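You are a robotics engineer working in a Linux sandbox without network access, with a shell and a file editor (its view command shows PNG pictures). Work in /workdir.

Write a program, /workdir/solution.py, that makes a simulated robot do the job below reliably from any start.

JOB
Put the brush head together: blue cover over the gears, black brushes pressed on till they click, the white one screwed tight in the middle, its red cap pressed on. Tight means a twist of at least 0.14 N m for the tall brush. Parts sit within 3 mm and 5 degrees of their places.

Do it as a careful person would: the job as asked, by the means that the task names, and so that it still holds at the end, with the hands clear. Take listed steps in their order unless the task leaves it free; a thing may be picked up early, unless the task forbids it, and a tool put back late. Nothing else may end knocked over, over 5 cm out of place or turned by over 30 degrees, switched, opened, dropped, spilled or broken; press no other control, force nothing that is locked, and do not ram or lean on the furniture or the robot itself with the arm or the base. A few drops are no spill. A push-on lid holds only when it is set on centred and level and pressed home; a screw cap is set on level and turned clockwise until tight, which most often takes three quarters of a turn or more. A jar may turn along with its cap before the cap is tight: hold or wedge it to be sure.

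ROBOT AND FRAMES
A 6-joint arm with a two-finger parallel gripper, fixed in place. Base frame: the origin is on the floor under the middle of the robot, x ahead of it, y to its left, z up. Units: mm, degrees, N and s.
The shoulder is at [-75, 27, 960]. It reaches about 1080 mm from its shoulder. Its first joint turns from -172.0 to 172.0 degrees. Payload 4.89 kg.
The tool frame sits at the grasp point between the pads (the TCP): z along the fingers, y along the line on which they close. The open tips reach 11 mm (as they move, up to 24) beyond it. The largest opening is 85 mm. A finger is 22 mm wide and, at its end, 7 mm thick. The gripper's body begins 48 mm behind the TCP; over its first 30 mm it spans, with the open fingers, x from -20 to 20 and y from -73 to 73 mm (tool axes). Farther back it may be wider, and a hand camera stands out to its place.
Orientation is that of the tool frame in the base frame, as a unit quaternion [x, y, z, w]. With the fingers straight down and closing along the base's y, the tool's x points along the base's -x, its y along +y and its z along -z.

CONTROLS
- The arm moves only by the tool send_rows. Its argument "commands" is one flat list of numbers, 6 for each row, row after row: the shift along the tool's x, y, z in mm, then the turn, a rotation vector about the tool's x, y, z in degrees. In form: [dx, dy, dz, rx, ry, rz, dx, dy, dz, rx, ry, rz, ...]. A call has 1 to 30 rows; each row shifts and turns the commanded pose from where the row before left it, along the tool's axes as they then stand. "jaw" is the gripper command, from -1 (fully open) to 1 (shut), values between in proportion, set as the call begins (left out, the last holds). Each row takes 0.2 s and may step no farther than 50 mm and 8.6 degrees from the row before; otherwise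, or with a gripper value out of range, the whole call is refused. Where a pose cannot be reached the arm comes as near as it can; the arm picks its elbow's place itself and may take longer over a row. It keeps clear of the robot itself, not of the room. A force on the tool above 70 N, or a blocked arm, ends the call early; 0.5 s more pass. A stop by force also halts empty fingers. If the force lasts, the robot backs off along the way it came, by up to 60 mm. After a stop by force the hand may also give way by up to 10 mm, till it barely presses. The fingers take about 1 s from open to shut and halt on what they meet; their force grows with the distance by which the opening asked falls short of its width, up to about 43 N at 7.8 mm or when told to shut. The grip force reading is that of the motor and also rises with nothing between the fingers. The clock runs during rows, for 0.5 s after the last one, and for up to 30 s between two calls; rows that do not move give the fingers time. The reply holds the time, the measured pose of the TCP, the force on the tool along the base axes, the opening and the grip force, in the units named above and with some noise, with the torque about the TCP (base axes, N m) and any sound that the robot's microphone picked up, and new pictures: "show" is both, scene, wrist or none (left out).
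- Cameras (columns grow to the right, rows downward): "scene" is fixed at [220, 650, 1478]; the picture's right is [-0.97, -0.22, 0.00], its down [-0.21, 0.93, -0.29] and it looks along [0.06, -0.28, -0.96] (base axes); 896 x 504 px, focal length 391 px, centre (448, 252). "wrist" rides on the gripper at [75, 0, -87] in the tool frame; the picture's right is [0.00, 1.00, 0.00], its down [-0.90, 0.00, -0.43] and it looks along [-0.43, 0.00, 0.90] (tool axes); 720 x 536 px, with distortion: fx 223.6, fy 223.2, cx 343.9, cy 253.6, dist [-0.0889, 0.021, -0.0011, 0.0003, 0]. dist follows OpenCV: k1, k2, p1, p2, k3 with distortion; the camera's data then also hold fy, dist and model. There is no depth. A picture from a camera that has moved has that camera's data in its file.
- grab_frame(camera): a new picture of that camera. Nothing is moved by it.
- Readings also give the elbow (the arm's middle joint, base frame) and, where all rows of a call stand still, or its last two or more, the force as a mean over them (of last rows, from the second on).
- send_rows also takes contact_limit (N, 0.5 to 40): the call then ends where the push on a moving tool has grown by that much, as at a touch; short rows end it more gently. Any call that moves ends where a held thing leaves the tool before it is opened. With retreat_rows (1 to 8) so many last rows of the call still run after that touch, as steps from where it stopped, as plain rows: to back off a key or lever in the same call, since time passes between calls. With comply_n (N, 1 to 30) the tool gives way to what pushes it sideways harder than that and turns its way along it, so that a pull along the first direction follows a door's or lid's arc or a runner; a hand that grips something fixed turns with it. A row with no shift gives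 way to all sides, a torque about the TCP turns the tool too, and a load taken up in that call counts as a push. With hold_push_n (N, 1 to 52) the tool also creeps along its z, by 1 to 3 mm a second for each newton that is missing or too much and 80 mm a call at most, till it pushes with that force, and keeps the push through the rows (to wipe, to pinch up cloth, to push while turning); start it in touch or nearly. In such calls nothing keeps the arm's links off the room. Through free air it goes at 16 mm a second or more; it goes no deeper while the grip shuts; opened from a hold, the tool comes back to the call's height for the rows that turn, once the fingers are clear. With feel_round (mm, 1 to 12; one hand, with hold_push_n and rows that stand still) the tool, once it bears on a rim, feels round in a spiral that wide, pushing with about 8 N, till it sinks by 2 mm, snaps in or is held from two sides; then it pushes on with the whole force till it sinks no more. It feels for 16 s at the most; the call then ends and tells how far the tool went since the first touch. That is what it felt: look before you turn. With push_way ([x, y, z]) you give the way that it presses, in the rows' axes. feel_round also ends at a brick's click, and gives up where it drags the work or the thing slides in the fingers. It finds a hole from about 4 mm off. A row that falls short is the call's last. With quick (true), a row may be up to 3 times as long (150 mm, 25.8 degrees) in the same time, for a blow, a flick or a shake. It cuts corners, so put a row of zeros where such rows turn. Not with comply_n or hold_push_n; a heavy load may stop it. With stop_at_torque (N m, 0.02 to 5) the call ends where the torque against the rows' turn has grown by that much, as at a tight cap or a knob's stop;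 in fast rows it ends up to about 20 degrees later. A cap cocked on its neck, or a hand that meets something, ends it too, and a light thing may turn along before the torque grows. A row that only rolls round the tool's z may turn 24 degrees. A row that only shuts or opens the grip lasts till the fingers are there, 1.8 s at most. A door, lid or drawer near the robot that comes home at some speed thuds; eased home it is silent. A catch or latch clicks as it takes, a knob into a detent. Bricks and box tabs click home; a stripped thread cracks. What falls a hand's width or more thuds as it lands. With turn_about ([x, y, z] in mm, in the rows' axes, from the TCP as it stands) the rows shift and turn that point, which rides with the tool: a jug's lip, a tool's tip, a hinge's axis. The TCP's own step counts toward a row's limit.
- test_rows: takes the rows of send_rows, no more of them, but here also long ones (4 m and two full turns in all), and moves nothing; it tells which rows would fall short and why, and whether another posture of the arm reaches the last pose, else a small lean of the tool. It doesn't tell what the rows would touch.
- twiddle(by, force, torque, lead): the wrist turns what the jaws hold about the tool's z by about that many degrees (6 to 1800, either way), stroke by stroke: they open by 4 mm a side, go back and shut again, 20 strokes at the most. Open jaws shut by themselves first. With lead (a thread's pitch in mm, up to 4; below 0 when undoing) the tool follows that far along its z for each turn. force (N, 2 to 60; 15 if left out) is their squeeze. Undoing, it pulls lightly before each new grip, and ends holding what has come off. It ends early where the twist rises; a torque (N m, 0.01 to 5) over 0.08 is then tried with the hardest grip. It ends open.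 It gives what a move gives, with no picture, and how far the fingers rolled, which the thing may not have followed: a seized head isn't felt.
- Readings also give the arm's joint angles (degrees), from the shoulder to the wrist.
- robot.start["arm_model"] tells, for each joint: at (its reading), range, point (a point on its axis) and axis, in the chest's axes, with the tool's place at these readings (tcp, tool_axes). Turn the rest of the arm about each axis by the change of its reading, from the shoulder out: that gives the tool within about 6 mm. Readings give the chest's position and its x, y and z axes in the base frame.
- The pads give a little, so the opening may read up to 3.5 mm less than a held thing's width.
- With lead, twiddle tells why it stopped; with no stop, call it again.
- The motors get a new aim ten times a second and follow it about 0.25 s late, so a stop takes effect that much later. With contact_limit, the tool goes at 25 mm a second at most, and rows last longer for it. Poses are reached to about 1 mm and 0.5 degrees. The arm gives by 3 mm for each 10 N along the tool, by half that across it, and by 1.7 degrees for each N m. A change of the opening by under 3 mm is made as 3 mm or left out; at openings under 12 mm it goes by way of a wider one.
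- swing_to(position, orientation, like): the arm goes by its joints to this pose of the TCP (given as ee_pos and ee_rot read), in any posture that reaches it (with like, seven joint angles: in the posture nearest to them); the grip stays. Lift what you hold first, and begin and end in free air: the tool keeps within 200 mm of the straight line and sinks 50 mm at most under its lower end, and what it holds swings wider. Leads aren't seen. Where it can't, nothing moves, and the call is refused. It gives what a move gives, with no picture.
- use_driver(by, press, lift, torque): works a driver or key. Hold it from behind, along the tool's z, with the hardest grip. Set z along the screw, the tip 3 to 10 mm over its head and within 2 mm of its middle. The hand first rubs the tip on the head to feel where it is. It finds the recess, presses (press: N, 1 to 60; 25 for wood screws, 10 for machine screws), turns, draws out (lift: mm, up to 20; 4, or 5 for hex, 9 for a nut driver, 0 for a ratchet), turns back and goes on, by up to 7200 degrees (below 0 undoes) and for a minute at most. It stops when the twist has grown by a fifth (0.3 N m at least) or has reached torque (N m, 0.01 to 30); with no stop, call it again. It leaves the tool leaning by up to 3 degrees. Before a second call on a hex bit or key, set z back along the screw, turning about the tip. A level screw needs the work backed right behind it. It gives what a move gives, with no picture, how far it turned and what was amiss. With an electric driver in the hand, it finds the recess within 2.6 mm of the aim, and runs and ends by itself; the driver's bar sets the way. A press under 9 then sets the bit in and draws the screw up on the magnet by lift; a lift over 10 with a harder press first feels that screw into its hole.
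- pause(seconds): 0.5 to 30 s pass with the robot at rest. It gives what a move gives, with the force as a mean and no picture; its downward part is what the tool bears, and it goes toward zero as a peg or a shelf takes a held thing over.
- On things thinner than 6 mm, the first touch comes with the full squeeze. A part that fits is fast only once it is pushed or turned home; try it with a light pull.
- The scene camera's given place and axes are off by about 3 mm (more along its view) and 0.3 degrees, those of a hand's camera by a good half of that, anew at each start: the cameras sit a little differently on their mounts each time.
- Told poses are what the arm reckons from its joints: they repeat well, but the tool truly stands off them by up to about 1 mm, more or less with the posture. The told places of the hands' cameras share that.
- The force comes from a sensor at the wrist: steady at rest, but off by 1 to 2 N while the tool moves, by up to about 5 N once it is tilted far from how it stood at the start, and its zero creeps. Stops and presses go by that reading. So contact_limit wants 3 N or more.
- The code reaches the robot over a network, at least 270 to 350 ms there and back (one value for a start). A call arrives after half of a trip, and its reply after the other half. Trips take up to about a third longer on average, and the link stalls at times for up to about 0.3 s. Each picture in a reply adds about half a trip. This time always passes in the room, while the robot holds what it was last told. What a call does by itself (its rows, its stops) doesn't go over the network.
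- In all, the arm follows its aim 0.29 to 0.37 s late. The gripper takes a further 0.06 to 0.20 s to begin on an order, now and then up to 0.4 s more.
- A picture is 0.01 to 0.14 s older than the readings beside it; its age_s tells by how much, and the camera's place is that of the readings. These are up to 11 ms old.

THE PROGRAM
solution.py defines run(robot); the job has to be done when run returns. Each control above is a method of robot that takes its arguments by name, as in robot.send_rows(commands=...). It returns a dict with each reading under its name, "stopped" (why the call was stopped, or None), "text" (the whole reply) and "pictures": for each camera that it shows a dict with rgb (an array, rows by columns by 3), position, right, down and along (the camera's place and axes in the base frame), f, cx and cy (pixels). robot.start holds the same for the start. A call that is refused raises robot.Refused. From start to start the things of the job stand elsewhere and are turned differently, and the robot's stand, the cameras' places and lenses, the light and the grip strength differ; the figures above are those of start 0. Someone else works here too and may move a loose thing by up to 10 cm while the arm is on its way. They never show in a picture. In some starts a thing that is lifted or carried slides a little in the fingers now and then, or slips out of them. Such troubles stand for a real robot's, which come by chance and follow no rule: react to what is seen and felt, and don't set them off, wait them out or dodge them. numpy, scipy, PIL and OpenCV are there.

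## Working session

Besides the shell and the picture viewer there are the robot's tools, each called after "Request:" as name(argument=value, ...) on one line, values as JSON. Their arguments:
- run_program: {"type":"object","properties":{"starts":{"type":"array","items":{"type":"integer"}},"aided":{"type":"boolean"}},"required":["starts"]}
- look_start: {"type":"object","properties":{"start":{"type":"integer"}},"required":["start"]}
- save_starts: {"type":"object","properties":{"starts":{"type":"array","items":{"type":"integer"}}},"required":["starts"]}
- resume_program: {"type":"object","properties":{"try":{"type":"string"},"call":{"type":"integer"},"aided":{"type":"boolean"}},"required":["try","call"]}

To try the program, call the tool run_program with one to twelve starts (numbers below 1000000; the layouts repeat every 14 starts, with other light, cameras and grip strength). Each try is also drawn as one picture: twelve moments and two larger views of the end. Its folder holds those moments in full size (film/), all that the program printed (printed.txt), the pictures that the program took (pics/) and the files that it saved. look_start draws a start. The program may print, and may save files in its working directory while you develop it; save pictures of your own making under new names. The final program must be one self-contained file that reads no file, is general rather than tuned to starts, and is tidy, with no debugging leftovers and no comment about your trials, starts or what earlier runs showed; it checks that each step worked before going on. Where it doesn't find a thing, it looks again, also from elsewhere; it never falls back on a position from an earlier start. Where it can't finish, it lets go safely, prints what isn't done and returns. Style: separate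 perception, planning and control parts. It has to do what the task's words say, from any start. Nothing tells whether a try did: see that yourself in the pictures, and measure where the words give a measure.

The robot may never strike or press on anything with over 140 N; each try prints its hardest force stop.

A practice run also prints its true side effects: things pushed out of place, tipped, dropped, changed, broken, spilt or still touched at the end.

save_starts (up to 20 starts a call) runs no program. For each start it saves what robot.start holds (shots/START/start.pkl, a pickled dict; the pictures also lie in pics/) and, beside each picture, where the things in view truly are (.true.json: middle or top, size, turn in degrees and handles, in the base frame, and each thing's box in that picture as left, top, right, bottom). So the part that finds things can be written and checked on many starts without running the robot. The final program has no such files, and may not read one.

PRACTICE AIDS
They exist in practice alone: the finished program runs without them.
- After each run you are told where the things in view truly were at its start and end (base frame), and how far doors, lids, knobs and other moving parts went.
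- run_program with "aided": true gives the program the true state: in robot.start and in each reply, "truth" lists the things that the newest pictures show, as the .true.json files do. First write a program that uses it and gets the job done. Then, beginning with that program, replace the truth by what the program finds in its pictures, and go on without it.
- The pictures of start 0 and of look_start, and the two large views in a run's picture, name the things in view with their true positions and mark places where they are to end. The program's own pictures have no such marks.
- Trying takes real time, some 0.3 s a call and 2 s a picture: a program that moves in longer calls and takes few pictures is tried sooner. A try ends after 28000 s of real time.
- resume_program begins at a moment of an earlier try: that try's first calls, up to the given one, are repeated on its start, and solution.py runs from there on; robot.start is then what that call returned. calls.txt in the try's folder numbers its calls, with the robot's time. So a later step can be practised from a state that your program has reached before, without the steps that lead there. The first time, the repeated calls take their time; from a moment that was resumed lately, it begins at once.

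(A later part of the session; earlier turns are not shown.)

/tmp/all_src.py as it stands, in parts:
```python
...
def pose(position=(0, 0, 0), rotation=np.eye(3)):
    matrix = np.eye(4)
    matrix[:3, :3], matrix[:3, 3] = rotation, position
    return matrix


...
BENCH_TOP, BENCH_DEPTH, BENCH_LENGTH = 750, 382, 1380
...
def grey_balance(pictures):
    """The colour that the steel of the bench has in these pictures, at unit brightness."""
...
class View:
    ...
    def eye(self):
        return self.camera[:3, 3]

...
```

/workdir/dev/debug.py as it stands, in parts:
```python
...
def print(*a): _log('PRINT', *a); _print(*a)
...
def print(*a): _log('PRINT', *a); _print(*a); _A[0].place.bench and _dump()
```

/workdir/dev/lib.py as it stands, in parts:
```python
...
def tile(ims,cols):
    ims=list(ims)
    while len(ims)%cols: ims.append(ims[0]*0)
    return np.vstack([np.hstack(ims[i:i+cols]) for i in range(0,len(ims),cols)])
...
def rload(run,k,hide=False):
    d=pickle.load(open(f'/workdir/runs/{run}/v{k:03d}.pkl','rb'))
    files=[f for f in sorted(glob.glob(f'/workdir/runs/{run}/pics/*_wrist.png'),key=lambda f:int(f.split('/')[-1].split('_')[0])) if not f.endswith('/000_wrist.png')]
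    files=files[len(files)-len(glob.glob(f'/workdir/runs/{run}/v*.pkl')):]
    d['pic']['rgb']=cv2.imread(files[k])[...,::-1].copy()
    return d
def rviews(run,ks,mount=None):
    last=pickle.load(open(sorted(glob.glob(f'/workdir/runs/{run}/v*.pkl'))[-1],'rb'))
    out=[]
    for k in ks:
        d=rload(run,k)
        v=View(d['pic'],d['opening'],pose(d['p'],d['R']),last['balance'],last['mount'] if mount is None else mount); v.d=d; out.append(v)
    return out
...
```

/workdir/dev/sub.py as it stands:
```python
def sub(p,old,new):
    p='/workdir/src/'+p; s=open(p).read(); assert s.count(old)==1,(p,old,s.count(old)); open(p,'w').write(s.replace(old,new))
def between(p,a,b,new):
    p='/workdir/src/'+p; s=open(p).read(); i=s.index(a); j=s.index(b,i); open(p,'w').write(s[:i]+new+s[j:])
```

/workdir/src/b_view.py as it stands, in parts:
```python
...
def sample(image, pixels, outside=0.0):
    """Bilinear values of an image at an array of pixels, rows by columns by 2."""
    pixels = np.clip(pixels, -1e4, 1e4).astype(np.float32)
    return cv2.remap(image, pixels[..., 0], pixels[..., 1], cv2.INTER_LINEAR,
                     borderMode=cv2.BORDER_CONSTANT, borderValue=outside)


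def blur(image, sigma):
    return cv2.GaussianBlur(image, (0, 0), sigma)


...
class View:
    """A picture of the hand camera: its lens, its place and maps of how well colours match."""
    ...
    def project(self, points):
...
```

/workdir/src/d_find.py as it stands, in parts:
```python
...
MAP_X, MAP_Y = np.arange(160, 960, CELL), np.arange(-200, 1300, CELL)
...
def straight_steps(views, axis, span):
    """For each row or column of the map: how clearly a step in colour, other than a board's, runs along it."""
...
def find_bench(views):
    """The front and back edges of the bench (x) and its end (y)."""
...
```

```bash
cd /workdir && sed -n 251,500p src/g_job.py; cat dev/debug.py dev/x_faults.py dev/lib.py dev/sub.py /tmp/d2.py /tmp/d5.py
```

```text
    def measure_hold(self):
        """See how the part sits in the fingers: nearly as it was gripped, unless it has clearly slid."""
        self.check_grip()
        views, pivot = [self.place.view(hide_mounted=False)], self.arm.tool @ pose(14 * Z)
        guess = self.arm.tool @ inverse(self.gripped)
        spread = (3, 0.7, 3, 1, 5, 2)
        best = steady = fit(self.part.kind, guess, views, spread, pivot, reaches=(8, 5, 3, 3))
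        if best.support < 0.52:
            slides = [(x, z) for x, z in itertools.product(range(-14, 15, 7), repeat=2) if abs(x) + abs(z) <= 14]
            for (x, z), angle in itertools.product(slides, (0, -8, 8, -18, 18, -30, 30)):
                slid = pivot @ screw((x, 0, z, 0, angle, 0)) @ inverse(pivot) @ guess
                found = fit(self.part.kind, slid, views, spread, pivot)
                if found.support > max(best.support, steady.support + 0.07):
                    best = found
        if best.support > 0.25:
            self.hold = inverse(best.pose) @ self.arm.tool
            self.gripped = self.gripped if best is steady else self.hold
        return best

    # ---- Setting on ----

    def carry(self, seat):
        """Bring the held part over its seat; returns the place that suits the arm."""
        arm = self.arm
        place = choose_place(seat, self.place.room(), self.hold, arm.tool, least=-2)[1]
        way = place is not None and route(self.place.room(self.load()), arm.tool,
                                          moved(place, seat.entry * Z) @ self.hold, inverse(self.hold)[:3, 3])
        if not way:
            raise Setback("there is no free way to its seat")
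        arm.follow(way, pace=30)
        return place

    def line_up(self, place, rise):
        """Hold the part upright, this high over a place, correcting for how it sits in the fingers."""
        for _ in range(4):
            self.arm.follow([moved(place, rise * Z) @ self.hold], pace=12)
            self.measure_hold()
            off = step_between(moved(place, rise * Z), self.arm.tool @ inverse(self.hold))
            if np.linalg.norm(off[:3]) < 2.5 and np.linalg.norm(off[3:5]) < 2:
                break
        self.arm.follow([moved(place, rise * Z) @ self.hold], pace=12)

    def height_over(self, place):
        return (self.arm.tool @ inverse(self.hold))[2, 3] - place[2, 3]

    def set_on(self, seat):
        """Lower the part onto its seat; where it lands on a tip, lift it and try close by."""
        arm, place = self.arm, seat.pose
        self.line_up(place, seat.entry)
        ahead = aimed((0, 0, 0), Z, arm.tool[:3, 0] - arm.tool[:3, 2])
        if arm.feel(moved(place, (seat.mouth + 10) * Z) @ self.hold, 10, pace=5):
            raise Setback("something is in the way over its seat")
        for hop in HOPS:
            aim = moved(place, apply(ahead, (*hop, 0)))
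            self.line_up(aim, seat.mouth + 10)
            free = arm.force
            for limit in (5, 7, 9):
                touched = arm.feel(moved(arm.tool, -(self.height_over(place) + 5) * Z), limit)
                self.check_grip()
                if not touched or not seat.slack < self.height_over(place) < seat.mouth - 4:
                    break
                arm.unload(free)
            if self.height_over(place) < seat.slack:
                arm.unload(free)
                return
        raise Setback("it does not slide onto its seat")

    def let_go(self):
        self.arm.grip(min(self.grasp.opening, self.grasp.width + 16))
        self.part = None
        self.arm.follow([self.arm.tool @ pose(-35 * Z), moved(self.arm.tool @ pose(-35 * Z), 20 * Z)], pace=15)

    def lay_down(self, place):
        """Lay the held part down at a place on the bench."""
        arm, tool = self.arm, place @ self.hold
        way = route(self.place.room(self.load()), arm.tool, moved(tool, LIFT * Z), inverse(self.hold)[:3, 3])
        if way:
            arm.follow(way, pace=30)
        self.put_down()

    def put_down(self):
        """Lower the held part till something bears it, and let go."""
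        arm, where = self.arm, self.arm.tool @ inverse(self.hold)
        arm.feel(moved(arm.tool, (BENCH_TOP - where[2, 3]) * Z), 4, pace=4)
        self.place.loose.append(self.part._replace(pose=arm.tool @ inverse(self.hold)))
        self.let_go()

    # ---- Making fast ----

    def press(self, seat):
        """Push a part home with the shut fingertips; returns whether it clicked."""
        arm, clicks = self.arm, self.arm.clicks
        top = apply(seat.pose, max(drum.high for drum in seat.kind.drums) * Z)
        others = [thing for thing in self.place.mounted if thing is seat or seat.kind is CAP and thing.kind is WHITE]
        tool = choose_press(Room(self.place.obstacles(but=others), 0), top, arm.tool)
        way = tool is not None and route(self.place.room(), arm.tool, moved(tool, 22 * Z))
        if not way:
            raise Setback("there is no room to press it")
        arm.follow(way)
        arm.grip(0)
        free = arm.force
        touched = arm.feel(moved(tool, -8 * Z), 5)
        height = arm.tool[2, 3] - tool[2, 3]
        for _ in range(25 if touched else 0):
            push = arm.force - free
            if arm.clicks > clicks or push[2] > PRESS_FORCE:
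                break
            arm.nudge((0.25 * push[0], 0.25 * push[1], -2.5))
        arm.unload(free)
        arm.follow([moved(tool, 25 * Z)], pace=12)
        if not touched:
            raise Setback("it is not on its seat")
        return arm.clicks > clicks

    def screw_tight(self, seat):
        """Turn the white brush clockwise, stroke by stroke, till it resists hard enough."""
        arm = self.arm
        found = choose_stroke(Room(self.place.obstacles(but=[seat]), 38), seat.pose, arm.tool)
        way = found and route(self.place.room(), arm.tool, moved(seat.pose @ found[0], 50 * Z))
        if not way:
            raise Setback("there is no room to turn it")
        hold, stroke = found
        arm.follow(way)
        arm.grip(38)
        rise, squeeze, tight, twist = 3 * THREAD_PITCH, 3.5, 0, 0
        arm.feel(moved(seat.pose @ hold, rise * Z), 6, pace=4)
        for _ in range(int(6 * 360 / stroke)):
            poses = [moved(seat.pose @ turn(Z, -angle) @ hold, max(0, rise - THREAD_PITCH * angle / 360) * Z)
                     for angle in np.linspace(0, 25 if twist > 0.1 else stroke, 17)]
            arm.follow(poses[:1])
            arm.grip(22 - squeeze)
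            if not 19 < arm.opening < 25:
                arm.grip(38)
                raise Setback("it is not on its seat")
            arm.follow(poses)
            loaded = np.r_[arm.force, arm.torque]
            arm.grip(38)
            change = loaded - np.r_[arm.force, arm.torque]
            lever = (arm.tool[:3, 3] - seat.pose[:3, 3]) / 1000
            twist = (change[3:] + np.cross(lever, change[:3]))[2]
            rise = max(0, rise - THREAD_PITCH * stroke / 360)
            tight = tight + 1 if twist > TIGHT_TORQUE else 0
            if tight == 2:
                break
            if 0.1 < twist <= TIGHT_TORQUE:
                squeeze += 0.8
            arm.follow(poses[::-1])
        arm.follow([moved(arm.tool, 50 * Z)], pace=15)
        return tight > 0

    def sits_right(self, seat):
        views = self.place.look_round(seat.pose[:3, 3])
        found = max((fit(COVER, seat.pose @ turn(Z, yaw), views) for yaw in (0, 90)), key=lambda f: f.support)
        off = step_between(seat.pose, found.pose)
        return found.support > 0.4 and np.linalg.norm(off[:3]) < 2.7 and angle_between(found.pose[:3, 2], Z) < 3

    # ---- The order of work ----

    def make_fast(self, seat):
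        if seat.kind is COVER:
            if not self.sits_right(seat):
                raise Setback("it does not sit right")
            return True
        if seat.kind is WHITE:
            return self.screw_tight(seat)
        return self.press(seat) or self.press(seat)

    def mount(self, seat, plan):
        """Put a part on its seat and make it fast; returns whether it is known to be fast."""
        clicks = self.arm.clicks
        if plan.grasp:
            self.pick(plan)
            seat = seat._replace(pose=self.carry(seat))
            clicks = self.arm.clicks
            self.set_on(seat)
            self.let_go()
        self.place.forget(plan.part)
        self.place.mounted.append(seat)
        try:
            return (seat.kind in (BLACK, CAP) and self.arm.clicks > clicks) or self.make_fast(seat)
        except Setback:
            self.place.mounted.pop()
            self.place.loose.append(plan.part._replace(pose=seat.pose))
            raise

    def recover(self):
        """After a setback: empty the fingers, and find again what was lost or may have shifted."""
        arm, place = self.arm, self.place
        arm.rest()
        if self.holding():
            self.failed_holds.append(self.part.pose @ self.hold)
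            self.lift_clear()
            self.lay_down(self.part.pose)
            place.follow_drive()
        elif self.part:
            self.part, under = None, np.r_[arm.tool[:2, 3], GEAR_TOP]
            arm.feel(moved(arm.tool, 30 * Z), 8, pace=5)
            arm.grip(FULL_OPENING / 2)
            place.note(place.look_round(under, 3))
            if not place.complete():
                place.survey(0)

    def fill(self, seat_on_drive):
        """Try a seat till a part is on it; returns whether that part is known to be fast."""
        for _ in range(ATTEMPTS):
            try:
                self.recover()
                seat = seat_on_drive._replace(pose=self.place.drive @ seat_on_drive.pose)
                plan = self.locate(seat)
                if not plan.aside:
                    return self.mount(seat, plan)
                self.pick(plan)
                self.lay_down(plan.place)
            except DeadEnd:
                raise
            except (Setback, self.arm.robot.Refused) as setback:
                print(f"{seat_on_drive.kind.name}: {setback}")
        raise DeadEnd("every attempt failed")

    def withdraw(self):
        """Let go of what is held, where it is borne, and take the hand well clear."""
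        if self.holding():
            self.put_down()
        self.arm.feel(moved(self.arm.tool, 30 * Z), 8, pace=5)
        self.place.go_to_any(options for stop in sweep()[2::-1] for options in stop)
        self.arm.grip(FULL_OPENING)


def run(robot):
    assembler, undone = Assembler(robot), []
    todo = [kind for kind, count in NEEDED.items() for _ in range(count)]
    try:
        assembler.place.explore()
        for seat in seats(assembler.place.drive):
            if not assembler.fill(seat):
                undone.append(f"{seat.kind.name} is on its seat, but not known to be fast")
            todo.remove(seat.kind)
    except (Setback, robot.Refused) as setback:
        print(f"{todo[0].name}: {setback}; giving up")
    try:
        assembler.withdraw()
    except (Setback, robot.Refused) as setback:
        undone.append(f"the hand may not be clear ({setback})")
    undone += [f"{kind.name} is not mounted" for kind in todo]
    print("Not done: " + "; ".join(undone) if undone else "The brush head is assembled.")


# ---------------- development logging (not part of the final program) ----------------
import pickle, time
np.set_printoptions(precision=1, suppress=True, linewidth=200)
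_n = [0]; _A = [None]; _clock = [0]; _calls = [0]
def _yaw(p): return np.degrees(np.arctan2(p[1, 0], p[0, 0]))
def _d(f): return '%s %s ax%s s%.2f' % (f.kind.name[:5], f.pose[:3, 3], np.round(f.pose[:3, 2] * 100).astype(int), f.support)
_print = print
def _log(*a): _print('[%4.0f #%d p%d]' % (_clock[0], _calls[0], _n[0] - 1), *a, file=open('log.txt', 'a'))
def print(*a): _log('PRINT', *a); _print(*a)
def _wrap(cls, name, after):
    old = getattr(cls, name)
    def new(self, *a, **k):
        r = old(self, *a, **k); after(self, r, *a); return r
    setattr(cls, name, new)
def _pic(self):
    o = self.robot.grab_frame(camera='wrist'); pic = o['pictures']['wrist']; _calls[0] += 1
    P = _A[0].place
    pickle.dump(dict(pic={k: v for k, v in pic.items() if k != 'rgb'}, p=self.tool[:3, 3], R=self.tool[:3, :3], opening=self.opening, truth=o.get('truth'),
                     mount=P.mount, balance=P.balance, hold=_A[0].hold, mounted=[(s.kind.name, s.pose) for s in P.mounted]), open('v%03d.pkl' % _n[0], 'wb'))
    _n[0] += 1
    return pic
Arm.picture = _pic
def _rd(self, r, reply):
    _clock[0] = reply.get('clock', 0); _calls[0] += 'text' in reply and reply is not self.robot.start
    for l in reply.get('text', '').splitlines():
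        if l.startswith('heard'): _log(l)
    if self.stopped and 'as was asked' not in self.stopped: _log('STOPPED', self.stopped)
_wrap(Arm, '_read', _rd)
_wrap(Arm, 'feel', lambda s, r, g, *a: _log('  feel', r, 'left', g[:3, 3] - s.tool[:3, 3], 'F', s.force))
_wrap(Workplace, 'note', lambda s, r, v: _log('note', len(v), len(s.loose), ' | '.join(_d(f) for f in s.loose if sightings(f, v) > 1)))
_wrap(Workplace, 'measure_drive', lambda s, r, v: _log('drive', s.bench, s.drive[:3, 3], '%.1f' % _yaw(s.drive), 'mount', np.round(step_between(np.eye(4), s.mount), 2).tolist()))
_wrap(Assembler, 'locate', lambda s, r, seat: _log('LOCATE', _d(r.part), 'ON SEAT' if not r.grasp else 'cost %.1f slant %.0f lean %.0f open %d' % (r.cost, angle_between(r.grasp.hold[:3, 2], -Z), angle_between((r.part.pose @ r.grasp.hold)[:3, 2], -Z), r.grasp.opening), 'ASIDE %s' % r.place[:3, 3] if r.aside else ''))
_wrap(Assembler, 'pick', lambda s, r, *a: _log('picked', s.arm.opening))
_wrap(Assembler, 'measure_hold', lambda s, r: _log('  hold s%.2f n%d' % (r.support, r.count), step_between(inverse(s.grasp.hold), inverse(s.hold)), 'at', r.pose[:3, 3]))
_wrap(Assembler, 'set_on', lambda s, r, seat: _log('set on %.1f' % s.height_over(seat.pose), 'q', joints_for(s.arm.tool)))
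_wrap(Assembler, 'press', lambda s, r, seat: _log('pressed', r))
_wrap(Assembler, 'screw_tight', lambda s, r, seat: _log('screwed', r))
_wrap(Arm, 'unload', lambda s, r, free: _log('  unloaded', s.force - free))
_wrap(Arm, 'nudge', lambda s, r, sh: _log('    nudge z%.1f' % s.tool[2, 3], s.force))
_init = Assembler.__init__
def _i(self, robot): _init(self, robot); _A[0] = self
Assembler.__init__ = _i
_wrap(Workplace, 'follow_drive', lambda s, r: _log('follow drive', s.drive[:3, 3], '%.1f' % _yaw(s.drive)))
def _dump():
    A = _A[0]; P = A.place; nm = lambda f: (f.kind.name, f.pose)
    pickle.dump(dict(bench=tuple(P.bench), board=P.board, drive=P.drive, loose=[nm(f) for f in P.loose], mounted=[nm(f) for f in P.mounted], tool=A.arm.tool, opening=A.arm.opening,
                     hold=A.hold, part=A.part and nm(A.part), failed=A.failed_holds), open('state%04d.pkl' % _calls[0], 'wb'))
def print(*a): _log('PRINT', *a); _print(*a); _A[0].place.bench and _dump()
# practice only: drop things on the way and falsify beliefs, to exercise the recovery
_R = [None]; _dropped = {}
_explore = Workplace.explore
def _ex(self):
    _R[0] = np.random.default_rng(int(self.arm.robot.start['pictures']['wrist']['rgb'].sum()) % 100003)
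    _explore(self)
    if _R[0].random() < 0.4:
        a = _R[0].uniform(0, 360); self.drive = moved(self.drive @ turn(Z, _R[0].uniform(-15, 15)), turn(Z, a)[:3, 0] * _R[0].uniform(30, 90)); _log('FAULT drive belief', self.drive[:3, 3])
Workplace.explore = _ex
_carry = Assembler.carry
def _c(self, seat):
    key = (seat.kind.name, len(self.place.mounted))
    if key in _dropped or _R[0].random() > (0.9 if seat.kind is CAP else 0.35):
        _dropped[key] = 1; return _carry(self, seat)
    _dropped[key] = 1; arm = self.arm; follow = arm.follow
    def f(way, pace=40):
        del arm.follow
        share = _R[0].uniform(0.05, 0.5 if seat.kind is CAP else 1); follow(way[:max(1, int(share * len(way)))], pace)
        _log('FAULT drop', seat.kind.name, 'share %.2f' % share, (arm.tool @ inverse(self.hold))[:3, 3])
        arm.grip(self.held_width + 12); arm.rest(); arm.grip(25 if seat.kind is CAP else max(0, self.grasp.width - 22)); raise Setback('it slipped out of the fingers')
    arm.follow = f
    try: return _carry(self, seat)
    finally: arm.__dict__.pop('follow', None)
Assembler.carry = _c
import glob,pickle,sys,json,warnings
src=''.join(open(f).read() for f in sorted(glob.glob('/workdir/src/[a-z]_*.py')))
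open('/tmp/all_src.py','w').write(src)
exec(compile(src,'/tmp/all_src.py','exec'))
np.set_printoptions(precision=1,suppress=True,linewidth=200)
def load_views(files,opening=85,bal=None):
    D=[pickle.load(open(f,'rb')) for f in files]
    bal=grey_balance([d['pic'] for d in D]) if bal is None else bal
    T={}
    for d in D:
        for t in d.get('truth') or []: T[(t['name'],tuple(t['centre']))]=t
    return [View(d['pic'],opening,pose(d['p'],d['R']),bal) for d in D],list(T.values())
def survey(s): return load_views([f'/workdir/runs/010_start{s}/s{k}.pkl' for k in range(5)])
STARTS=[0,2,3,4,5,6,7,8,9,10,11,13]
def bgr(v): return np.ascontiguousarray(np.clip(v.rgb,0,255).astype(np.uint8)[...,::-1])
def tile(ims,cols):
    ims=list(ims)
    while len(ims)%cols: ims.append(ims[0]*0)
    return np.vstack([np.hstack(ims[i:i+cols]) for i in range(0,len(ims),cols)])
def draw(im,v,kind,where,col=(0,255,255),sc=1,off=(0,0)):
    for e in outline(kind,where,v):
        for u in (v.project(e.points)-off+.5)*sc-.5:
            if abs(u).max()<5000: cv2.circle(im,(int(round(u[0])),int(round(u[1]))),1 if sc>1 else 0,col,-1)
def crop(v,kind,where,half=75,sc=2,label=''):
    c=np.round(v.project(where[:3,3])).astype(int); M=np.array([[sc,0,-(c[0]-half-.5)*sc-.5],[0,sc,-(c[1]-half-.5)*sc-.5]],float)
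    im=cv2.warpAffine(bgr(v),M,(2*half*sc,2*half*sc),flags=cv2.INTER_CUBIC); draw(im,v,kind,where,sc=sc,off=c-half)
    cv2.putText(im,label,(3,14),0,0.5,(0,0,255),1); return im
def bestview(V,where): return min(V,key=lambda v:np.linalg.norm((v.project(where[:3,3])-[344,135])*[.4,1]))
NAME={'black brush':'short brush','white brush':'tall brush','red cap':'bumper cap','blue cover':'gear cover','drive':'brush drive'}
def err(f,T):
    ts=[t for t in T if t['name']==NAME[f.kind.name]]
    c=apply(f.pose,{'blue cover':8,'drive':7}.get(f.kind.name,0)*Z)
    if not ts: return np.full(3,999.),None
    t=min(ts,key=lambda t:np.linalg.norm(c-t['centre'])); return c-t['centre'],t
def rload(run,k,hide=False):
    d=pickle.load(open(f'/workdir/runs/{run}/v{k:03d}.pkl','rb'))
    files=[f for f in sorted(glob.glob(f'/workdir/runs/{run}/pics/*_wrist.png'),key=lambda f:int(f.split('/')[-1].split('_')[0])) if not f.endswith('/000_wrist.png')]
    files=files[len(files)-len(glob.glob(f'/workdir/runs/{run}/v*.pkl')):]
    d['pic']['rgb']=cv2.imread(files[k])[...,::-1].copy()
    return d
def rviews(run,ks,mount=None):
    last=pickle.load(open(sorted(glob.glob(f'/workdir/runs/{run}/v*.pkl'))[-1],'rb'))
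    out=[]
    for k in ks:
        d=rload(run,k)
        v=View(d['pic'],d['opening'],pose(d['p'],d['R']),last['balance'],last['mount'] if mount is None else mount); v.d=d; out.append(v)
    return out
KIND={k.name:k for k in (BLACK,WHITE,CAP,COVER)}
class FakeArm:
    def __init__(s,tool,opening=85): s.tool,s.opening=tool,opening
def fake(tool,opening,bench,board,drive,loose,mounted=(),hold=None,part=None,failed=()):
    A=Assembler.__new__(Assembler); A.arm=FakeArm(tool,opening); P=A.place=Workplace(A.arm); A.failed_holds=list(failed); A.hold=hold
    A.part=part and Fit(KIND[part[0]],part[1],1,1)
    P.bench,P.board,P.drive=Bench(*bench),board,drive; P.loose=[Fit(KIND[n],p,1,1) for n,p in loose]; P.mounted=[Seat(KIND[n],p,0,0,0) for n,p in mounted]
    return A
def state(f): return fake(**pickle.load(open(f,'rb')))
def scene(run):
    d=rviews(run,range(10),np.eye(4)); V=d[:6]; b=find_bench(V); dr,m=calibrate(find(DRIVE,V,b)[0].pose,d); scene.V=d
    return dict(tool=V[-1].tool,opening=85,bench=tuple(b),board=find_board(V,b),drive=dr,loose=[(k.name,f.pose) for k,n in NEEDED.items() for f in find(k,V,b,n)])
def aseats(A): return [s._replace(pose=A.place.drive@s.pose) for s in seats(A.place.drive)]
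def sub(p,old,new):
    p='/workdir/src/'+p; s=open(p).read(); assert s.count(old)==1,(p,old,s.count(old)); open(p,'w').write(s.replace(old,new))
def between(p,a,b,new):
    p='/workdir/src/'+p; s=open(p).read(); i=s.index(a); j=s.index(b,i); open(p,'w').write(s[:i]+new+s[j:])
exec(open('/workdir/dev/lib.py').read())
runs=[r.split('/')[-1] for r in sorted(glob.glob('/workdir/runs/0*')) if len(glob.glob(r+'/v*.pkl'))>=10 and r.split('/')[-1][:3] not in('016','019','020')]
out={}
for run in runs:
    V=rviews(run,range(6),np.eye(4)); L=int(run.split('start')[1])%14
    steps=straight_steps(V,1,MAP_Y>0); backs=np.interp(MAP_X+BENCH_DEPTH,MAP_X,steps,right=0); sc=steps*backs
    i=np.argmax(sc); s2=sc*(abs(MAP_X-MAP_X[i])>12); j=np.argmax(s2)
    out[run]=steps
    print(L,run,find_bench(V),'rival %d ratio %.2f'%(MAP_X[j],s2[j]/sc[i]))
pickle.dump(out,open('/tmp/steps.pkl','wb'))
V=rviews('021_start44',range(6),np.eye(4)); ims=[]
for v in V:
    px=v.project(level(BENCH_TOP)); im=(np.clip(sample(v.rgb,px),0,255)*(sample(v.clear,px)>0.5)[...,None]).astype(np.uint8)[...,::-1].copy()
    for x in (207,282,282+382): cv2.line(im,(int((x-160)/4),0),(int((x-160)/4),30),(0,0,255),1)
    ims.append(cv2.resize(im,None,fx=1.5,fy=1.5))
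cv2.imwrite('/tmp/a.png',tile(ims,6))
exec(open('/workdir/dev/lib.py').read())
runs=[r.split('/')[-1] for r in sorted(glob.glob('/workdir/runs/0*')) if len(glob.glob(r+'/v*.pkl'))>=10 and r.split('/')[-1][:3] not in('016','019','020')]
def warm(v):
    r,g,b=v.rgb.transpose(2,0,1); l=v.rgb.mean(2); return blur((r-b)/(l+8),1.3),l
for run in runs:
    V=rviews(run,range(6)); W=[];S=[];Fl=[];G=[]; bn=find_bench(V)
    T=[t for v in V for t in v.d['truth'] or [] if t['name']=='tall brush']; D=[t for v in V for t in v.d['truth'] or [] if t['name']=='brush drive']
    if not T: continue
    for v in V:
        w,l=warm(v); px=v.project(np.array(T[0]['centre'])+np.random.default_rng(0).uniform(-11,11,(1,200,3)))
        if sample(v.clear,px).min()>0.5: W.append(np.median(sample(w,px)))
        P=level(750); m=on_bench(bn,P,-10)&(P[...,1]<1100); px=v.project(P); ok=m&(sample(v.clear,px)>.5)&(sample(l,px)<200)&(sample(l,px)>45)&(sample(v.match['grey'],px)>.85)&(sample(v.match['green'],px)<.01)
        S.append(np.percentile(sample(w,px)[ok],[50,95]) if ok.sum()>100 else [np.nan]*2)
    S=np.array(S)
    print(run[-2:],'bal',np.round(V[0].d['balance'] if V[0].d['balance'] is not None else rload(run,9)['balance'],2).tolist(),'brush',(np.array(W)*100).round().astype(int),'steel50',(S[:,0]*100).round(),'95',(S[:,1]*100).round())
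```

```bash
cd /workdir && cat > /tmp/e1.py <<'E'
exec(open('/workdir/dev/sub.py').read())
between('d_find.py','    steps = straight_steps(views, 1, MAP_Y > 0)\n','    steps = straight_steps(views, 0,','''    steps = straight_steps(views, 1, MAP_Y > 0)
    pairs = np.outer(steps, steps) * (abs(MAP_X - MAP_X[:, None] - BENCH_DEPTH - 6) < 10)
    front = float(MAP_X[list(np.unravel_index(pairs.argmax(), pairs.shape))].mean() - BENCH_DEPTH / 2)
''')
E
python /tmp/e1.py; cat > /tmp/d2.py <<'E'
exec(open('/workdir/dev/lib.py').read())
runs=[r.split('/')[-1] for r in sorted(glob.glob('/workdir/runs/0*')) if len(glob.glob(r+'/v*.pkl'))>=10 and r.split('/')[-1][:3] not in('016','019','020')]
for run in sorted(runs,key=lambda r:int(r.split('start')[1])%14):
    V=rviews(run,range(6),np.eye(4)); L=int(run.split('start')[1])%14
    steps=straight_steps(V,1,MAP_Y>0); pairs = np.outer(steps, steps) * (abs(MAP_X - MAP_X[:, None] - BENCH_DEPTH - 6) < 10)
    i,j=np.unravel_index(pairs.argmax(), pairs.shape); p2=pairs*(abs(MAP_X-MAP_X[i])>16)[:,None]; k,l=np.unravel_index(p2.argmax(),p2.shape)
    print(L,run,find_bench(V),MAP_X[i],MAP_X[j],'rival %d ratio %.2f'%(MAP_X[k],p2[k,l]/pairs[i,j]))
E
python /tmp/d2.py; python /tmp/d5.py
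```

```text
0 014_start14 Bench(front=283.0, back=665.0, end=20.0) 280 668 rival 348 ratio 0.09
1 014_start15 Bench(front=333.0, back=715.0, end=-76.0) 332 716 rival 468 ratio 0.11
1 018_start29 Bench(front=333.0, back=715.0, end=-76.0) 332 716 rival 468 ratio 0.09
2 013_start2 Bench(front=285.0, back=667.0, end=-28.0) 284 668 rival 356 ratio 0.08
2 015_start16 Bench(front=285.0, back=667.0, end=-28.0) 284 668 rival 356 ratio 0.06
2 021_start44 Bench(front=281.0, back=663.0, end=-32.0) 276 668 rival 404 ratio 0.06
3 014_start17 Bench(front=285.0, back=667.0, end=-28.0) 284 668 rival 344 ratio 0.06
4 014_start18 Bench(front=385.0, back=767.0, end=-72.0) 384 768 rival 504 ratio 0.07
4 018_start32 Bench(front=385.0, back=767.0, end=-76.0) 384 768 rival 508 ratio 0.06
5 014_start19 Bench(front=283.0, back=665.0, end=-80.0) 280 668 rival 368 ratio 0.06
5 021_start33 Bench(front=287.0, back=669.0, end=-80.0) 284 672 rival 340 ratio 0.05
6 014_start20 Bench(front=283.0, back=665.0, end=-32.0) 280 668 rival 480 ratio 0.05
6 021_start34 Bench(front=281.0, back=663.0, end=-32.0) 280 664 rival 480 ratio 0.05
7 014_start21 Bench(front=285.0, back=667.0, end=-76.0) 284 668 rival 348 ratio 0.06
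7 021_start35 Bench(front=283.0, back=665.0, end=-76.0) 280 668 rival 344 ratio 0.06
8 017_start22 Bench(front=435.0, back=817.0, end=-76.0) 432 820 rival 548 ratio 0.14
8 018_start36 Bench(front=437.0, back=819.0, end=-80.0) 436 820 rival 548 ratio 0.14
9 017_start23 Bench(front=277.0, back=659.0, end=-24.0) 276 660 rival 352 ratio 0.13
9 018_start37 Bench(front=283.0, back=665.0, end=-28.0) 280 668 rival 356 ratio 0.16
10 017_start24 Bench(front=387.0, back=769.0, end=-24.0) 384 772 rival 500 ratio 0.09
10 021_start38 Bench(front=381.0, back=763.0, end=-28.0) 380 764 rival 496 ratio 0.10
11 017_start25 Bench(front=385.0, back=767.0, end=-76.0) 384 768 rival 480 ratio 0.06
11 018_start39 Bench(front=385.0, back=767.0, end=-76.0) 384 768 rival 496 ratio 0.06
12 017_start26 Bench(front=383.0, back=765.0, end=-24.0) 384 764 rival 528 ratio 0.10
12 018_start40 Bench(front=385.0, back=767.0, end=-32.0) 384 768 rival 528 ratio 0.11
13 017_start27 Bench(front=385.0, back=767.0, end=24.0) 384 768 rival 472 ratio 0.16
13 021_start41 Bench(front=385.0, back=767.0, end=24.0) 384 768 rival 472 ratio 0.11
t2 bal [0.949999988079071, 1.0, 1.0499999523162842] brush [15 14] steel50 [ 0. -0.  1.  1.  0.  0.] 95 [4. 4. 4. 4. 4. 4.]
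14 bal [1.0299999713897705, 0.9900000095367432, 0.9900000095367432] brush [13 13 14] steel50 [1. 0. 1. 0. 2. 1.] 95 [3. 4. 4. 4. 4. 4.]
15 bal [0.9800000190734863, 1.0099999904632568, 1.0099999904632568] brush [13 13] steel50 [ 1.  1.  0.  1. -1. -1.] 95 [4. 4. 4. 4. 4. 4.]
17 bal [0.9599999785423279, 1.0099999904632568, 1.0299999713897705] brush [14 14 13] steel50 [1. 1. 1. 1. 1. 1.] 95 [2. 3. 3. 3. 3. 3.]
18 bal [0.9700000286102295, 1.0, 1.0299999713897705] brush [14 13 13] steel50 [1. 1. 1. 1. 0. 0.] 95 [3. 3. 3. 3. 3. 3.]
19 bal [0.9599999785423279, 1.0099999904632568, 1.0299999713897705] brush [13 13 13 13] steel50 [ 0. -0. -0. -0.  0.  0.] 95 [2. 2. 2. 2. 3. 3.]
20 bal [1.0199999809265137, 1.0199999809265137, 0.9599999785423279] brush [15 13 10] steel50 [1. 1. 1. 1. 1. 1.] 95 [2. 2. 3. 3. 2. 2.]
21 bal [0.9800000190734863, 1.0, 1.0199999809265137] brush [12 12 13] steel50 [-0.  0.  1.  1.  1.  2.] 95 [3. 3. 3. 3. 3. 3.]
16 bal [0.9800000190734863, 1.0099999904632568, 1.0099999904632568] brush [14 12] steel50 [1. 1. 0. 1. 0. 0.] 95 [3. 3. 4. 3. 3. 3.]
22 bal [0.9200000166893005, 1.0099999904632568, 1.0700000524520874] brush [13 12 13] steel50 [-0. -0. -1. -0. -0.  0.] 95 [4. 4. 4. 2. 3. 3.]
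23 bal [0.9399999976158142, 1.0199999809265137, 1.0399999618530273] brush [13 13 13] steel50 [0. 1. 1. 1. 0. 1.] 95 [3. 4. 4. 4. 4. 4.]
24 bal [0.9700000286102295, 1.0, 1.0299999713897705] brush [14 14] steel50 [1. 1. 0. 0. 0. 0.] 95 [2. 4. 4. 3. 3. 2.]
25 bal [0.9399999976158142, 1.0299999713897705, 1.0299999713897705] brush [14 14 13] steel50 [ 1.  0. -0. -0. -0.  0.] 95 [4. 4. 3. 3. 3. 3.]
26 bal [1.0099999904632568, 0.9900000095367432, 1.0] brush [14 13 14] steel50 [1. 1. 0. 0. 1. 1.] 95 [3. 3. 4. 3. 3. 3.]
27 bal [0.9399999976158142, 0.9900000095367432, 1.059999942779541] brush [15 14] steel50 [1. 1. 1. 1. 1. 1.] 95 [4. 4. 4. 3. 4. 2.]
29 bal [0.9300000071525574, 0.9900000095367432, 1.0800000429153442] brush [12 12] steel50 [-1. -0. -1. -0. -1. -0.] 95 [3. 3. 3. 2. 2. 2.]
32 bal [1.0, 0.9900000095367432, 1.0] brush [13 12 13] steel50 [ 1.  0.  0.  0.  0. -0.] 95 [3. 4. 3. 3. 3. 3.]
36 bal [0.9599999785423279, 1.0, 1.0399999618530273] brush [14 14 15] steel50 [1. 1. 1. 1. 1. 2.] 95 [3. 4. 4. 4. 3. 4.]
37 bal [1.0099999904632568, 1.0199999809265137, 0.9700000286102295] brush [14 13 14] steel50 [ 0.  1. -1. -1. -1. -1.] 95 [2. 2. 2. 2. 2. 2.]
39 bal [0.9700000286102295, 1.0, 1.0399999618530273] brush [13 13] steel50 [ 0. -0. -1. -0. -0.  0.] 95 [3. 3. 3. 2. 3. 3.]
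40 bal [1.0099999904632568, 1.0099999904632568, 0.9800000190734863] brush [13 13 14] steel50 [1. 1. 0. 0. 1. 1.] 95 [3. 3. 2. 2. 2. 2.]
33 bal [0.9900000095367432, 1.0199999809265137, 0.9900000095367432] brush [14 14 14 14] steel50 [0. 0. 0. 1. 0. 0.] 95 [1. 4. 4. 4. 3. 4.]
34 bal [0.949999988079071, 1.0099999904632568, 1.0399999618530273] brush [14 14 12] steel50 [0. 0. 0. 0. 0. 0.] 95 [3. 2. 3. 2. 2. 1.]
35 bal [0.9300000071525574, 1.0099999904632568, 1.0700000524520874] brush [7 7 6] steel50 [-7. -7. -5. -6. -6. -5.] 95 [ 1.  2.  1. -2. -2. -1.]
38 bal [0.9399999976158142, 1.0, 1.0700000524520874] brush [15 15] steel50 [ 1.  1.  0. -0. -1. -0.] 95 [4. 4. 4. 4. 4. 3.]
41 bal [0.9800000190734863, 1.0099999904632568, 1.0] brush [15 12] steel50 [2. 1. 1. 0. 1. 1.] 95 [3. 3. 4. 3. 3. 2.]
44 bal [0.9599999785423279, 1.0, 1.0399999618530273] brush [14 14] steel50 [ 0. -0.  1.  1.  1.  1.] 95 [2. 4. 4. 4. 4. 4.]
```

```bash
cd /workdir && cat > /tmp/e2.py <<'E'
exec(open('/workdir/dev/lib.py').read())
np.set_printoptions(precision=3)
for run in ('021_start35','014_start21'):
    D=[rload(run,k) for k in range(12)]
    print(run,[d['balance'] is not None for d in D], D[-1]['balance'])
    for d in D: print(grey_balance([d['pic']]),end=' ')
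    print(); print(grey_balance([d['pic'] for d in D[:6]]))
D=[rload('021_start35',k) for k in range(20)]
for k,d in enumerate(D): print(k,d['balance'],d['p'].round())
cv2.imwrite('/tmp/a.png',tile([cv2.resize(d['pic']['rgb'][...,::-1],None,fx=.5,fy=.5) for d in D[:12]],4))
E
python /tmp/e2.py; head -20 runs/021_start35/log.txt | cut -c1-250
```

```text
021_start35 [False, False, False, False, False, False, True, True, True, True, True, True] [0.932 1.007 1.067]
[1. 1. 1.] [0.918 0.995 1.086] [0.955 1.012 1.03 ] [0.947 1.009 1.042] [0.962 1.016 1.02 ] [0.919 0.996 1.084] [0.951 1.016 1.031] [0.938 1.01  1.051] [0.933 1.008 1.058] [0.964 1.017 1.018] [1. 1. 1.] [0.916 1.    1.081] 
[0.932 1.007 1.067]
[  19 #12 p5] note 6 6 blue  [425.4 865.2 770.5] ax[-15  -4  99] s0.76 | black [475.5 360.1 783.3] ax[ 51 -86   0] s0.78 | black [610.  286.8 775.6] ax[ 97 -24  -1] s0.77 | black [388.9 208.7 780.4] ax[-27  96   7] s0.76 | black [314.  283.8 777.5] a
[  63 #22 p9] drive Bench(front=284.0, back=666.0, end=-76.0) [497.6 606.2 782. ] 10.3 mount [-0.89, -1.09, 0.42, -0.3, 0.1, -0.08]
[  63 #22 p9] note 6 6 blue  [425.8 865.9 771.7] ax[-15  -4  99] s0.77 | black [476.1 361.  782.9] ax[ 51 -86   1] s0.78 | black [389.5 209.4 779.7] ax[-27  96   8] s0.77 | black [610.4 288.1 775.1] ax[ 97 -24  -2] s0.77 | black [314.6 284.4 776.7] a
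[  88 #35 p15] note 12 6 blue  [425.7 866.2 771.3] ax[-15  -4  99] s0.78 | black [610.6 288.  774.5] ax[ 97 -24  -1] s0.79 | black [476.3 360.9 782.9] ax[ 51 -86   1] s0.77 | black [388.9 209.1 779. ] ax[-27  96   8] s0.77 | black [314.4 284.4 776.2]
[ 103 #40 p17] note 2 6 blue  [425.7 866.4 769.2] ax[-14  -5  99] s0.87
[ 103 #40 p17] LOCATE blue  [425.7 866.4 769.2] ax[-14  -5  99] s0.87 cost 2.2 slant 0 lean 8 open 48 
[ 123 #45 p18]   feel False left [0.5 0.2 0.5] F [-0.3  0.6  0.6]
[ 129 #47 p18]   feel False left [-0.1 -0.4  0.2] F [-0.3  0.7 -1. ]
[ 130 #48 p18] picked 30.1
[ 136 #51 p19]   hold s0.75 n132 [ 0.4  0.2 -3.2  0.3  0.2  0.1] at [496.7 605.7 858.2]
[ 138 #53 p20]   hold s0.76 n133 [ 0.4 -0.3 -3.2  0.5  0.3  0.1] at [497.7 606.1 861.6]
[ 142 #55 p20]   feel False left [ 0.5 -0.  -0.1] F [-0.2  0.2 -0.6]
[ 144 #57 p21]   hold s0.75 n133 [ 0.4 -0.3 -3.1  0.4  0.2  0.1] at [498.  606.4 835.8]
[ 153 #59 p21]   feel True left [-0.8  0.3 -4.8] F [-0.3 -0.2  0.8]
[ 154 #60 p21]   unloaded [ 0.3 -0.5  1.4]
[ 154 #60 p21] set on 0.1 q [  39.7   39.9   85.6  126.    90.  -150. ]
[ 174 #71 p25] note 2 5 black [389.1 208.8 779.2] ax[-29  95   9] s0.77 | black [476.8 361.2 781.4] ax[ 50 -86   0] s0.72 | red c [558.6 198.6 760.8] ax[  5  -7 100] s0.74
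[ 174 #71 p25] LOCATE black [476.8 361.2 781.4] ax[ 50 -86   0] s0.72 cost 4.8 slant 55 lean 38 open 33 
[ 200 #77 p26]   feel False left [0.5 0.1 0.1] F [-0.3  0.5  0.3]
[ 205 #79 p26]   feel False left [-0.4  0.   0.7] F [-0.6  0.9 -0.4]Traceback (most recent call last):
  File "/tmp/e2.py", line 4, in <module>
    D=[rload(run,k) for k in range(12)]
       ~~~~~^^^^^^^
  File "<string>", line 36, in rload
FileNotFoundError: [Errno 2] No such file or directory: '/workdir/runs/014_start21/v010.pkl'
```

View /tmp/a.png

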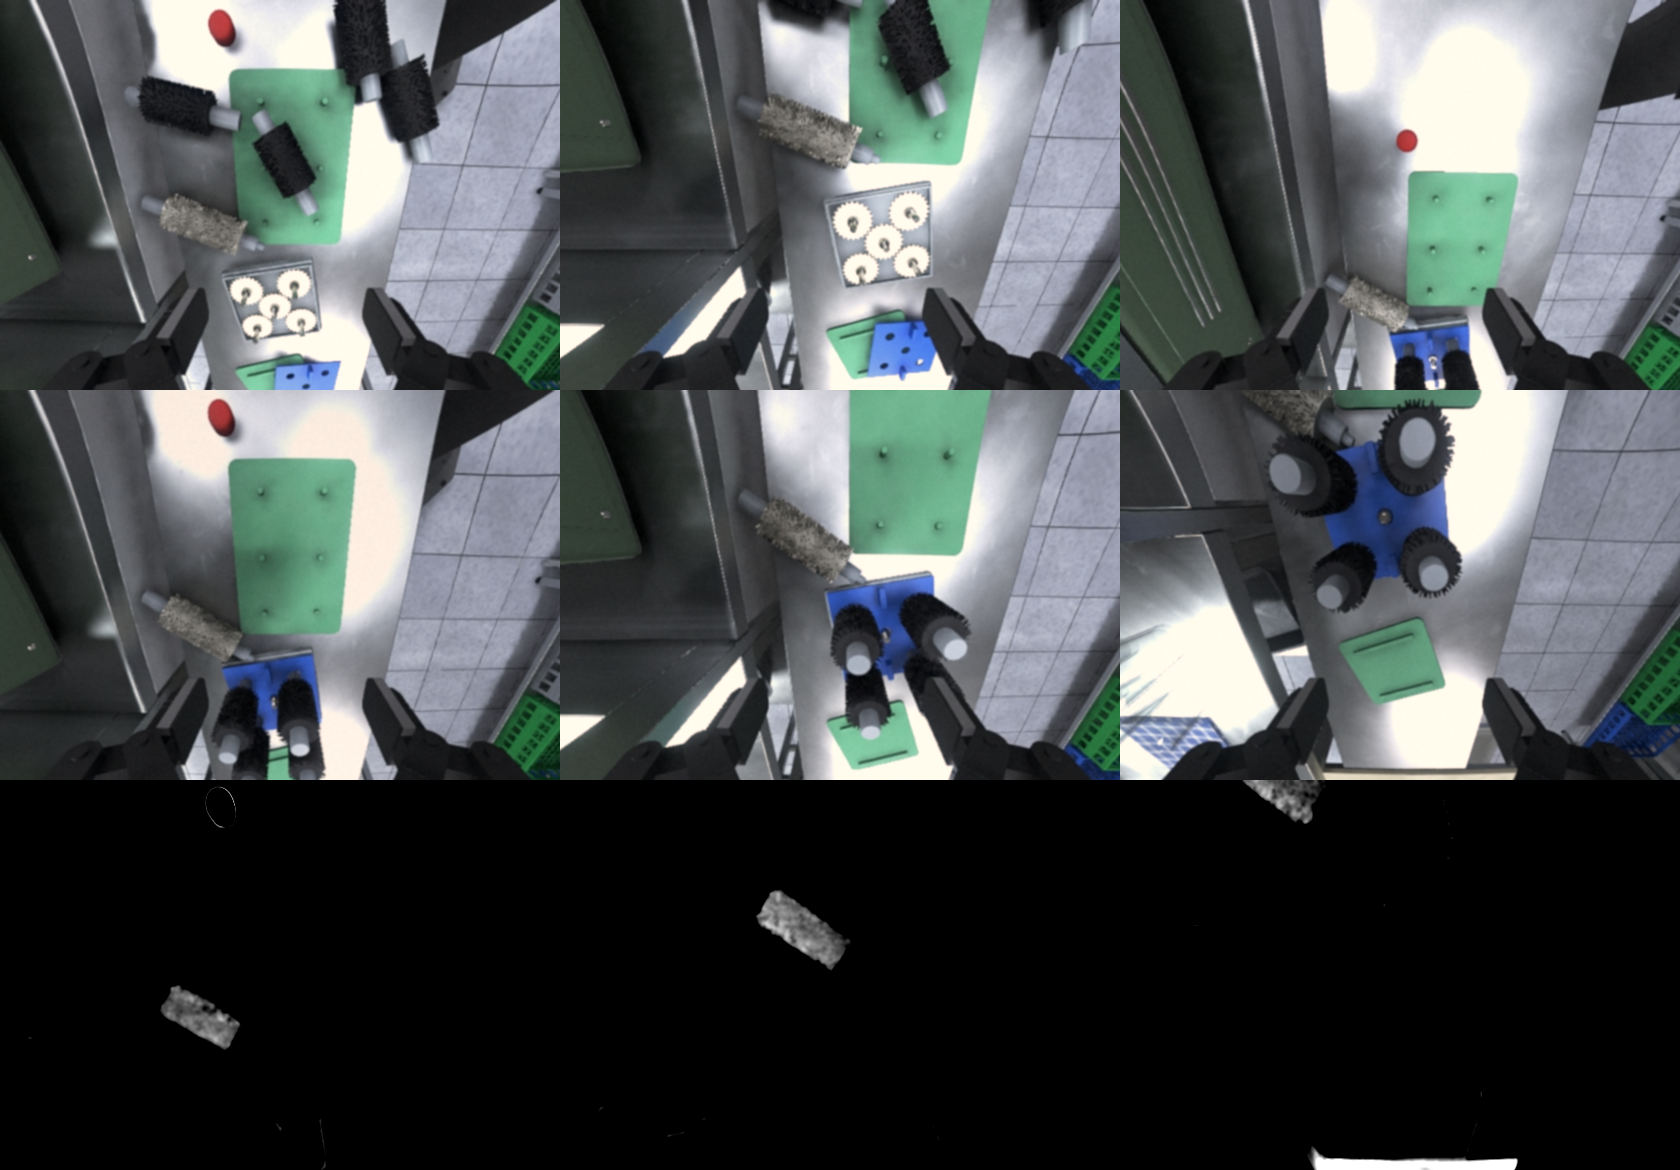

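```bash
cd /workdir && cat > /tmp/e1.py <<'E'
exec(open('/workdir/dev/sub.py').read())
between('b_view.py','    light = pixels.mean(1)\n    plain','class View','''    light = pixels.mean(1, keepdims=True)
    tints = (pixels / np.maximum(light, 1))[(light[:, 0] > 50) & (light[:, 0] < 190)]
    balance = np.ones(3, np.float32)
    for tolerance in (0.32, 0.2, 0.15, 0.12):
        plain = np.ptp(tints / balance, axis=1) < tolerance
        if plain.sum() > 100:
            balance = np.median(tints[plain], axis=0)
    return balance


''')
E
python /tmp/e1.py; cat > /tmp/e2.py <<'E'
exec(open('/workdir/dev/lib.py').read())
np.set_printoptions(precision=3)
runs=[r.split('/')[-1] for r in sorted(glob.glob('/workdir/runs/0*')) if len(glob.glob(r+'/v*.pkl'))>=10 and r.split('/')[-1][:3] not in('016','019','020')]
def warm(v):
    r,g,b=v.rgb.transpose(2,0,1); l=v.rgb.mean(2); return blur((r-b)/(l+8),1.3),l
for run in runs:
    D=[rload(run,k) for k in range(6)]; out=[]
    for cast in ([1,1,1],[.93,1,1.07],[1.1,1,.9]):
        for d in D: d['pic']['orig']=d['pic'].get('orig',d['pic']['rgb']); d['pic']['rgb']=np.clip(d['pic']['orig']*np.array(cast),0,255).astype(np.uint8)
        bal=grey_balance([d['pic'] for d in D]); V=[View(d['pic'],85,pose(d['p'],d['R']),bal) for d in D]
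        T=[t for d in D for t in d['truth'] or [] if t['name']=='tall brush']; W=[]
        for v in V:
            if not T: continue
            w,l=warm(v); px=v.project(np.array(T[0]['centre'])+np.random.default_rng(0).uniform(-11,11,(1,200,3)))
            if sample(v.clear,px).min()>0.5: W.append(np.median(sample(w,px)))
        out.append('%s %s'%(bal.round(2),int(100*np.mean(W)) if W else '-'))
    print(run[-2:],' | '.join(out))
E
python /tmp/e2.py
```

```text
t2 [0.95 1.   1.05] 14 | [0.88 1.   1.12] 14 | [1.05 1.   0.95] 14
14 [1.03 0.99 0.99] 13 | [0.95 0.99 1.05] 13 | [1.13 0.99 0.88] 13
15 [0.98 1.   1.02] 13 | [0.91 1.01 1.08] 13 | [1.08 1.01 0.91] 13
17 [0.96 1.01 1.03] 13 | [0.89 1.01 1.1 ] 13 | [1.06 1.01 0.93] 13
18 [0.96 1.   1.03] 14 | [0.89 1.   1.1 ] 14 | [1.06 1.01 0.93] 14
19 [0.96 1.   1.04] 13 | [0.89 1.01 1.11] 13 | [1.06 1.01 0.93] 13
20 [1.02 1.02 0.96] 12 | [0.94 1.02 1.03] 12 | [1.11 1.02 0.86] 12
21 [0.98 1.   1.02] 12 | [0.91 1.   1.09] 12 | [1.08 1.   0.92] 12
16 [0.98 1.01 1.01] 12 | [0.91 1.01 1.08] 13 | [1.08 1.01 0.91] 12
22 [0.91 1.   1.09] 15 | [0.84 1.   1.16] 15 | [1.01 1.01 0.99] 15
23 [0.94 1.02 1.04] 13 | [0.87 1.02 1.11] 13 | [1.03 1.02 0.94] 13
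24 [0.97 1.   1.03] 14 | [0.9 1.  1.1] 14 | [1.07 1.   0.93] 14
25 [0.94 1.03 1.03] 14 | [0.87 1.03 1.1 ] 14 | [1.04 1.03 0.93] 14
26 [1.01 0.99 1.  ] 13 | [0.94 0.99 1.06] 13 | [1.11 0.99 0.89] 13
27 [0.94 0.99 1.06] 14 | [0.87 0.99 1.13] 14 | [1.04 1.   0.96] 14
29 [0.92 0.99 1.09] 14 | [0.85 0.99 1.17] 14 | [1.01 1.   0.99] 14
32 [1.   0.99 1.01] 13 | [0.92 1.   1.08] 13 | [1.09 1.   0.9 ] 13
36 [0.96 1.   1.04] 14 | [0.89 1.   1.11] 14 | [1.06 1.   0.94] 14
37 [1.01 1.02 0.97] 13 | [0.94 1.02 1.04] 13 | [1.11 1.02 0.87] 13
39 [0.96 1.   1.04] 13 | [0.89 1.   1.11] 13 | [1.06 1.   0.94] 13
40 [1.01 1.01 0.98] 13 | [0.93 1.01 1.05] 13 | [1.1  1.01 0.88] 13
33 [0.99 1.01 1.  ] 14 | [0.91 1.02 1.06] 14 | [1.08 1.02 0.89] 14
34 [0.95 1.01 1.04] 13 | [0.88 1.01 1.11] 13 | [1.05 1.01 0.94] 13
35 [0.9  0.99 1.11] 13 | [0.83 0.99 1.18] 13 | [0.99 1.   1.  ] 13
38 [0.93 1.   1.07] 15 | [0.86 1.   1.14] 15 | [1.03 1.   0.97] 15
41 [0.98 1.01 1.  ] 14 | [0.91 1.02 1.07] 14 | [1.08 1.02 0.9 ] 14
44 [0.96 1.   1.04] 14 | [0.88 1.   1.11] 14 | [1.05 1.   0.94] 14
```

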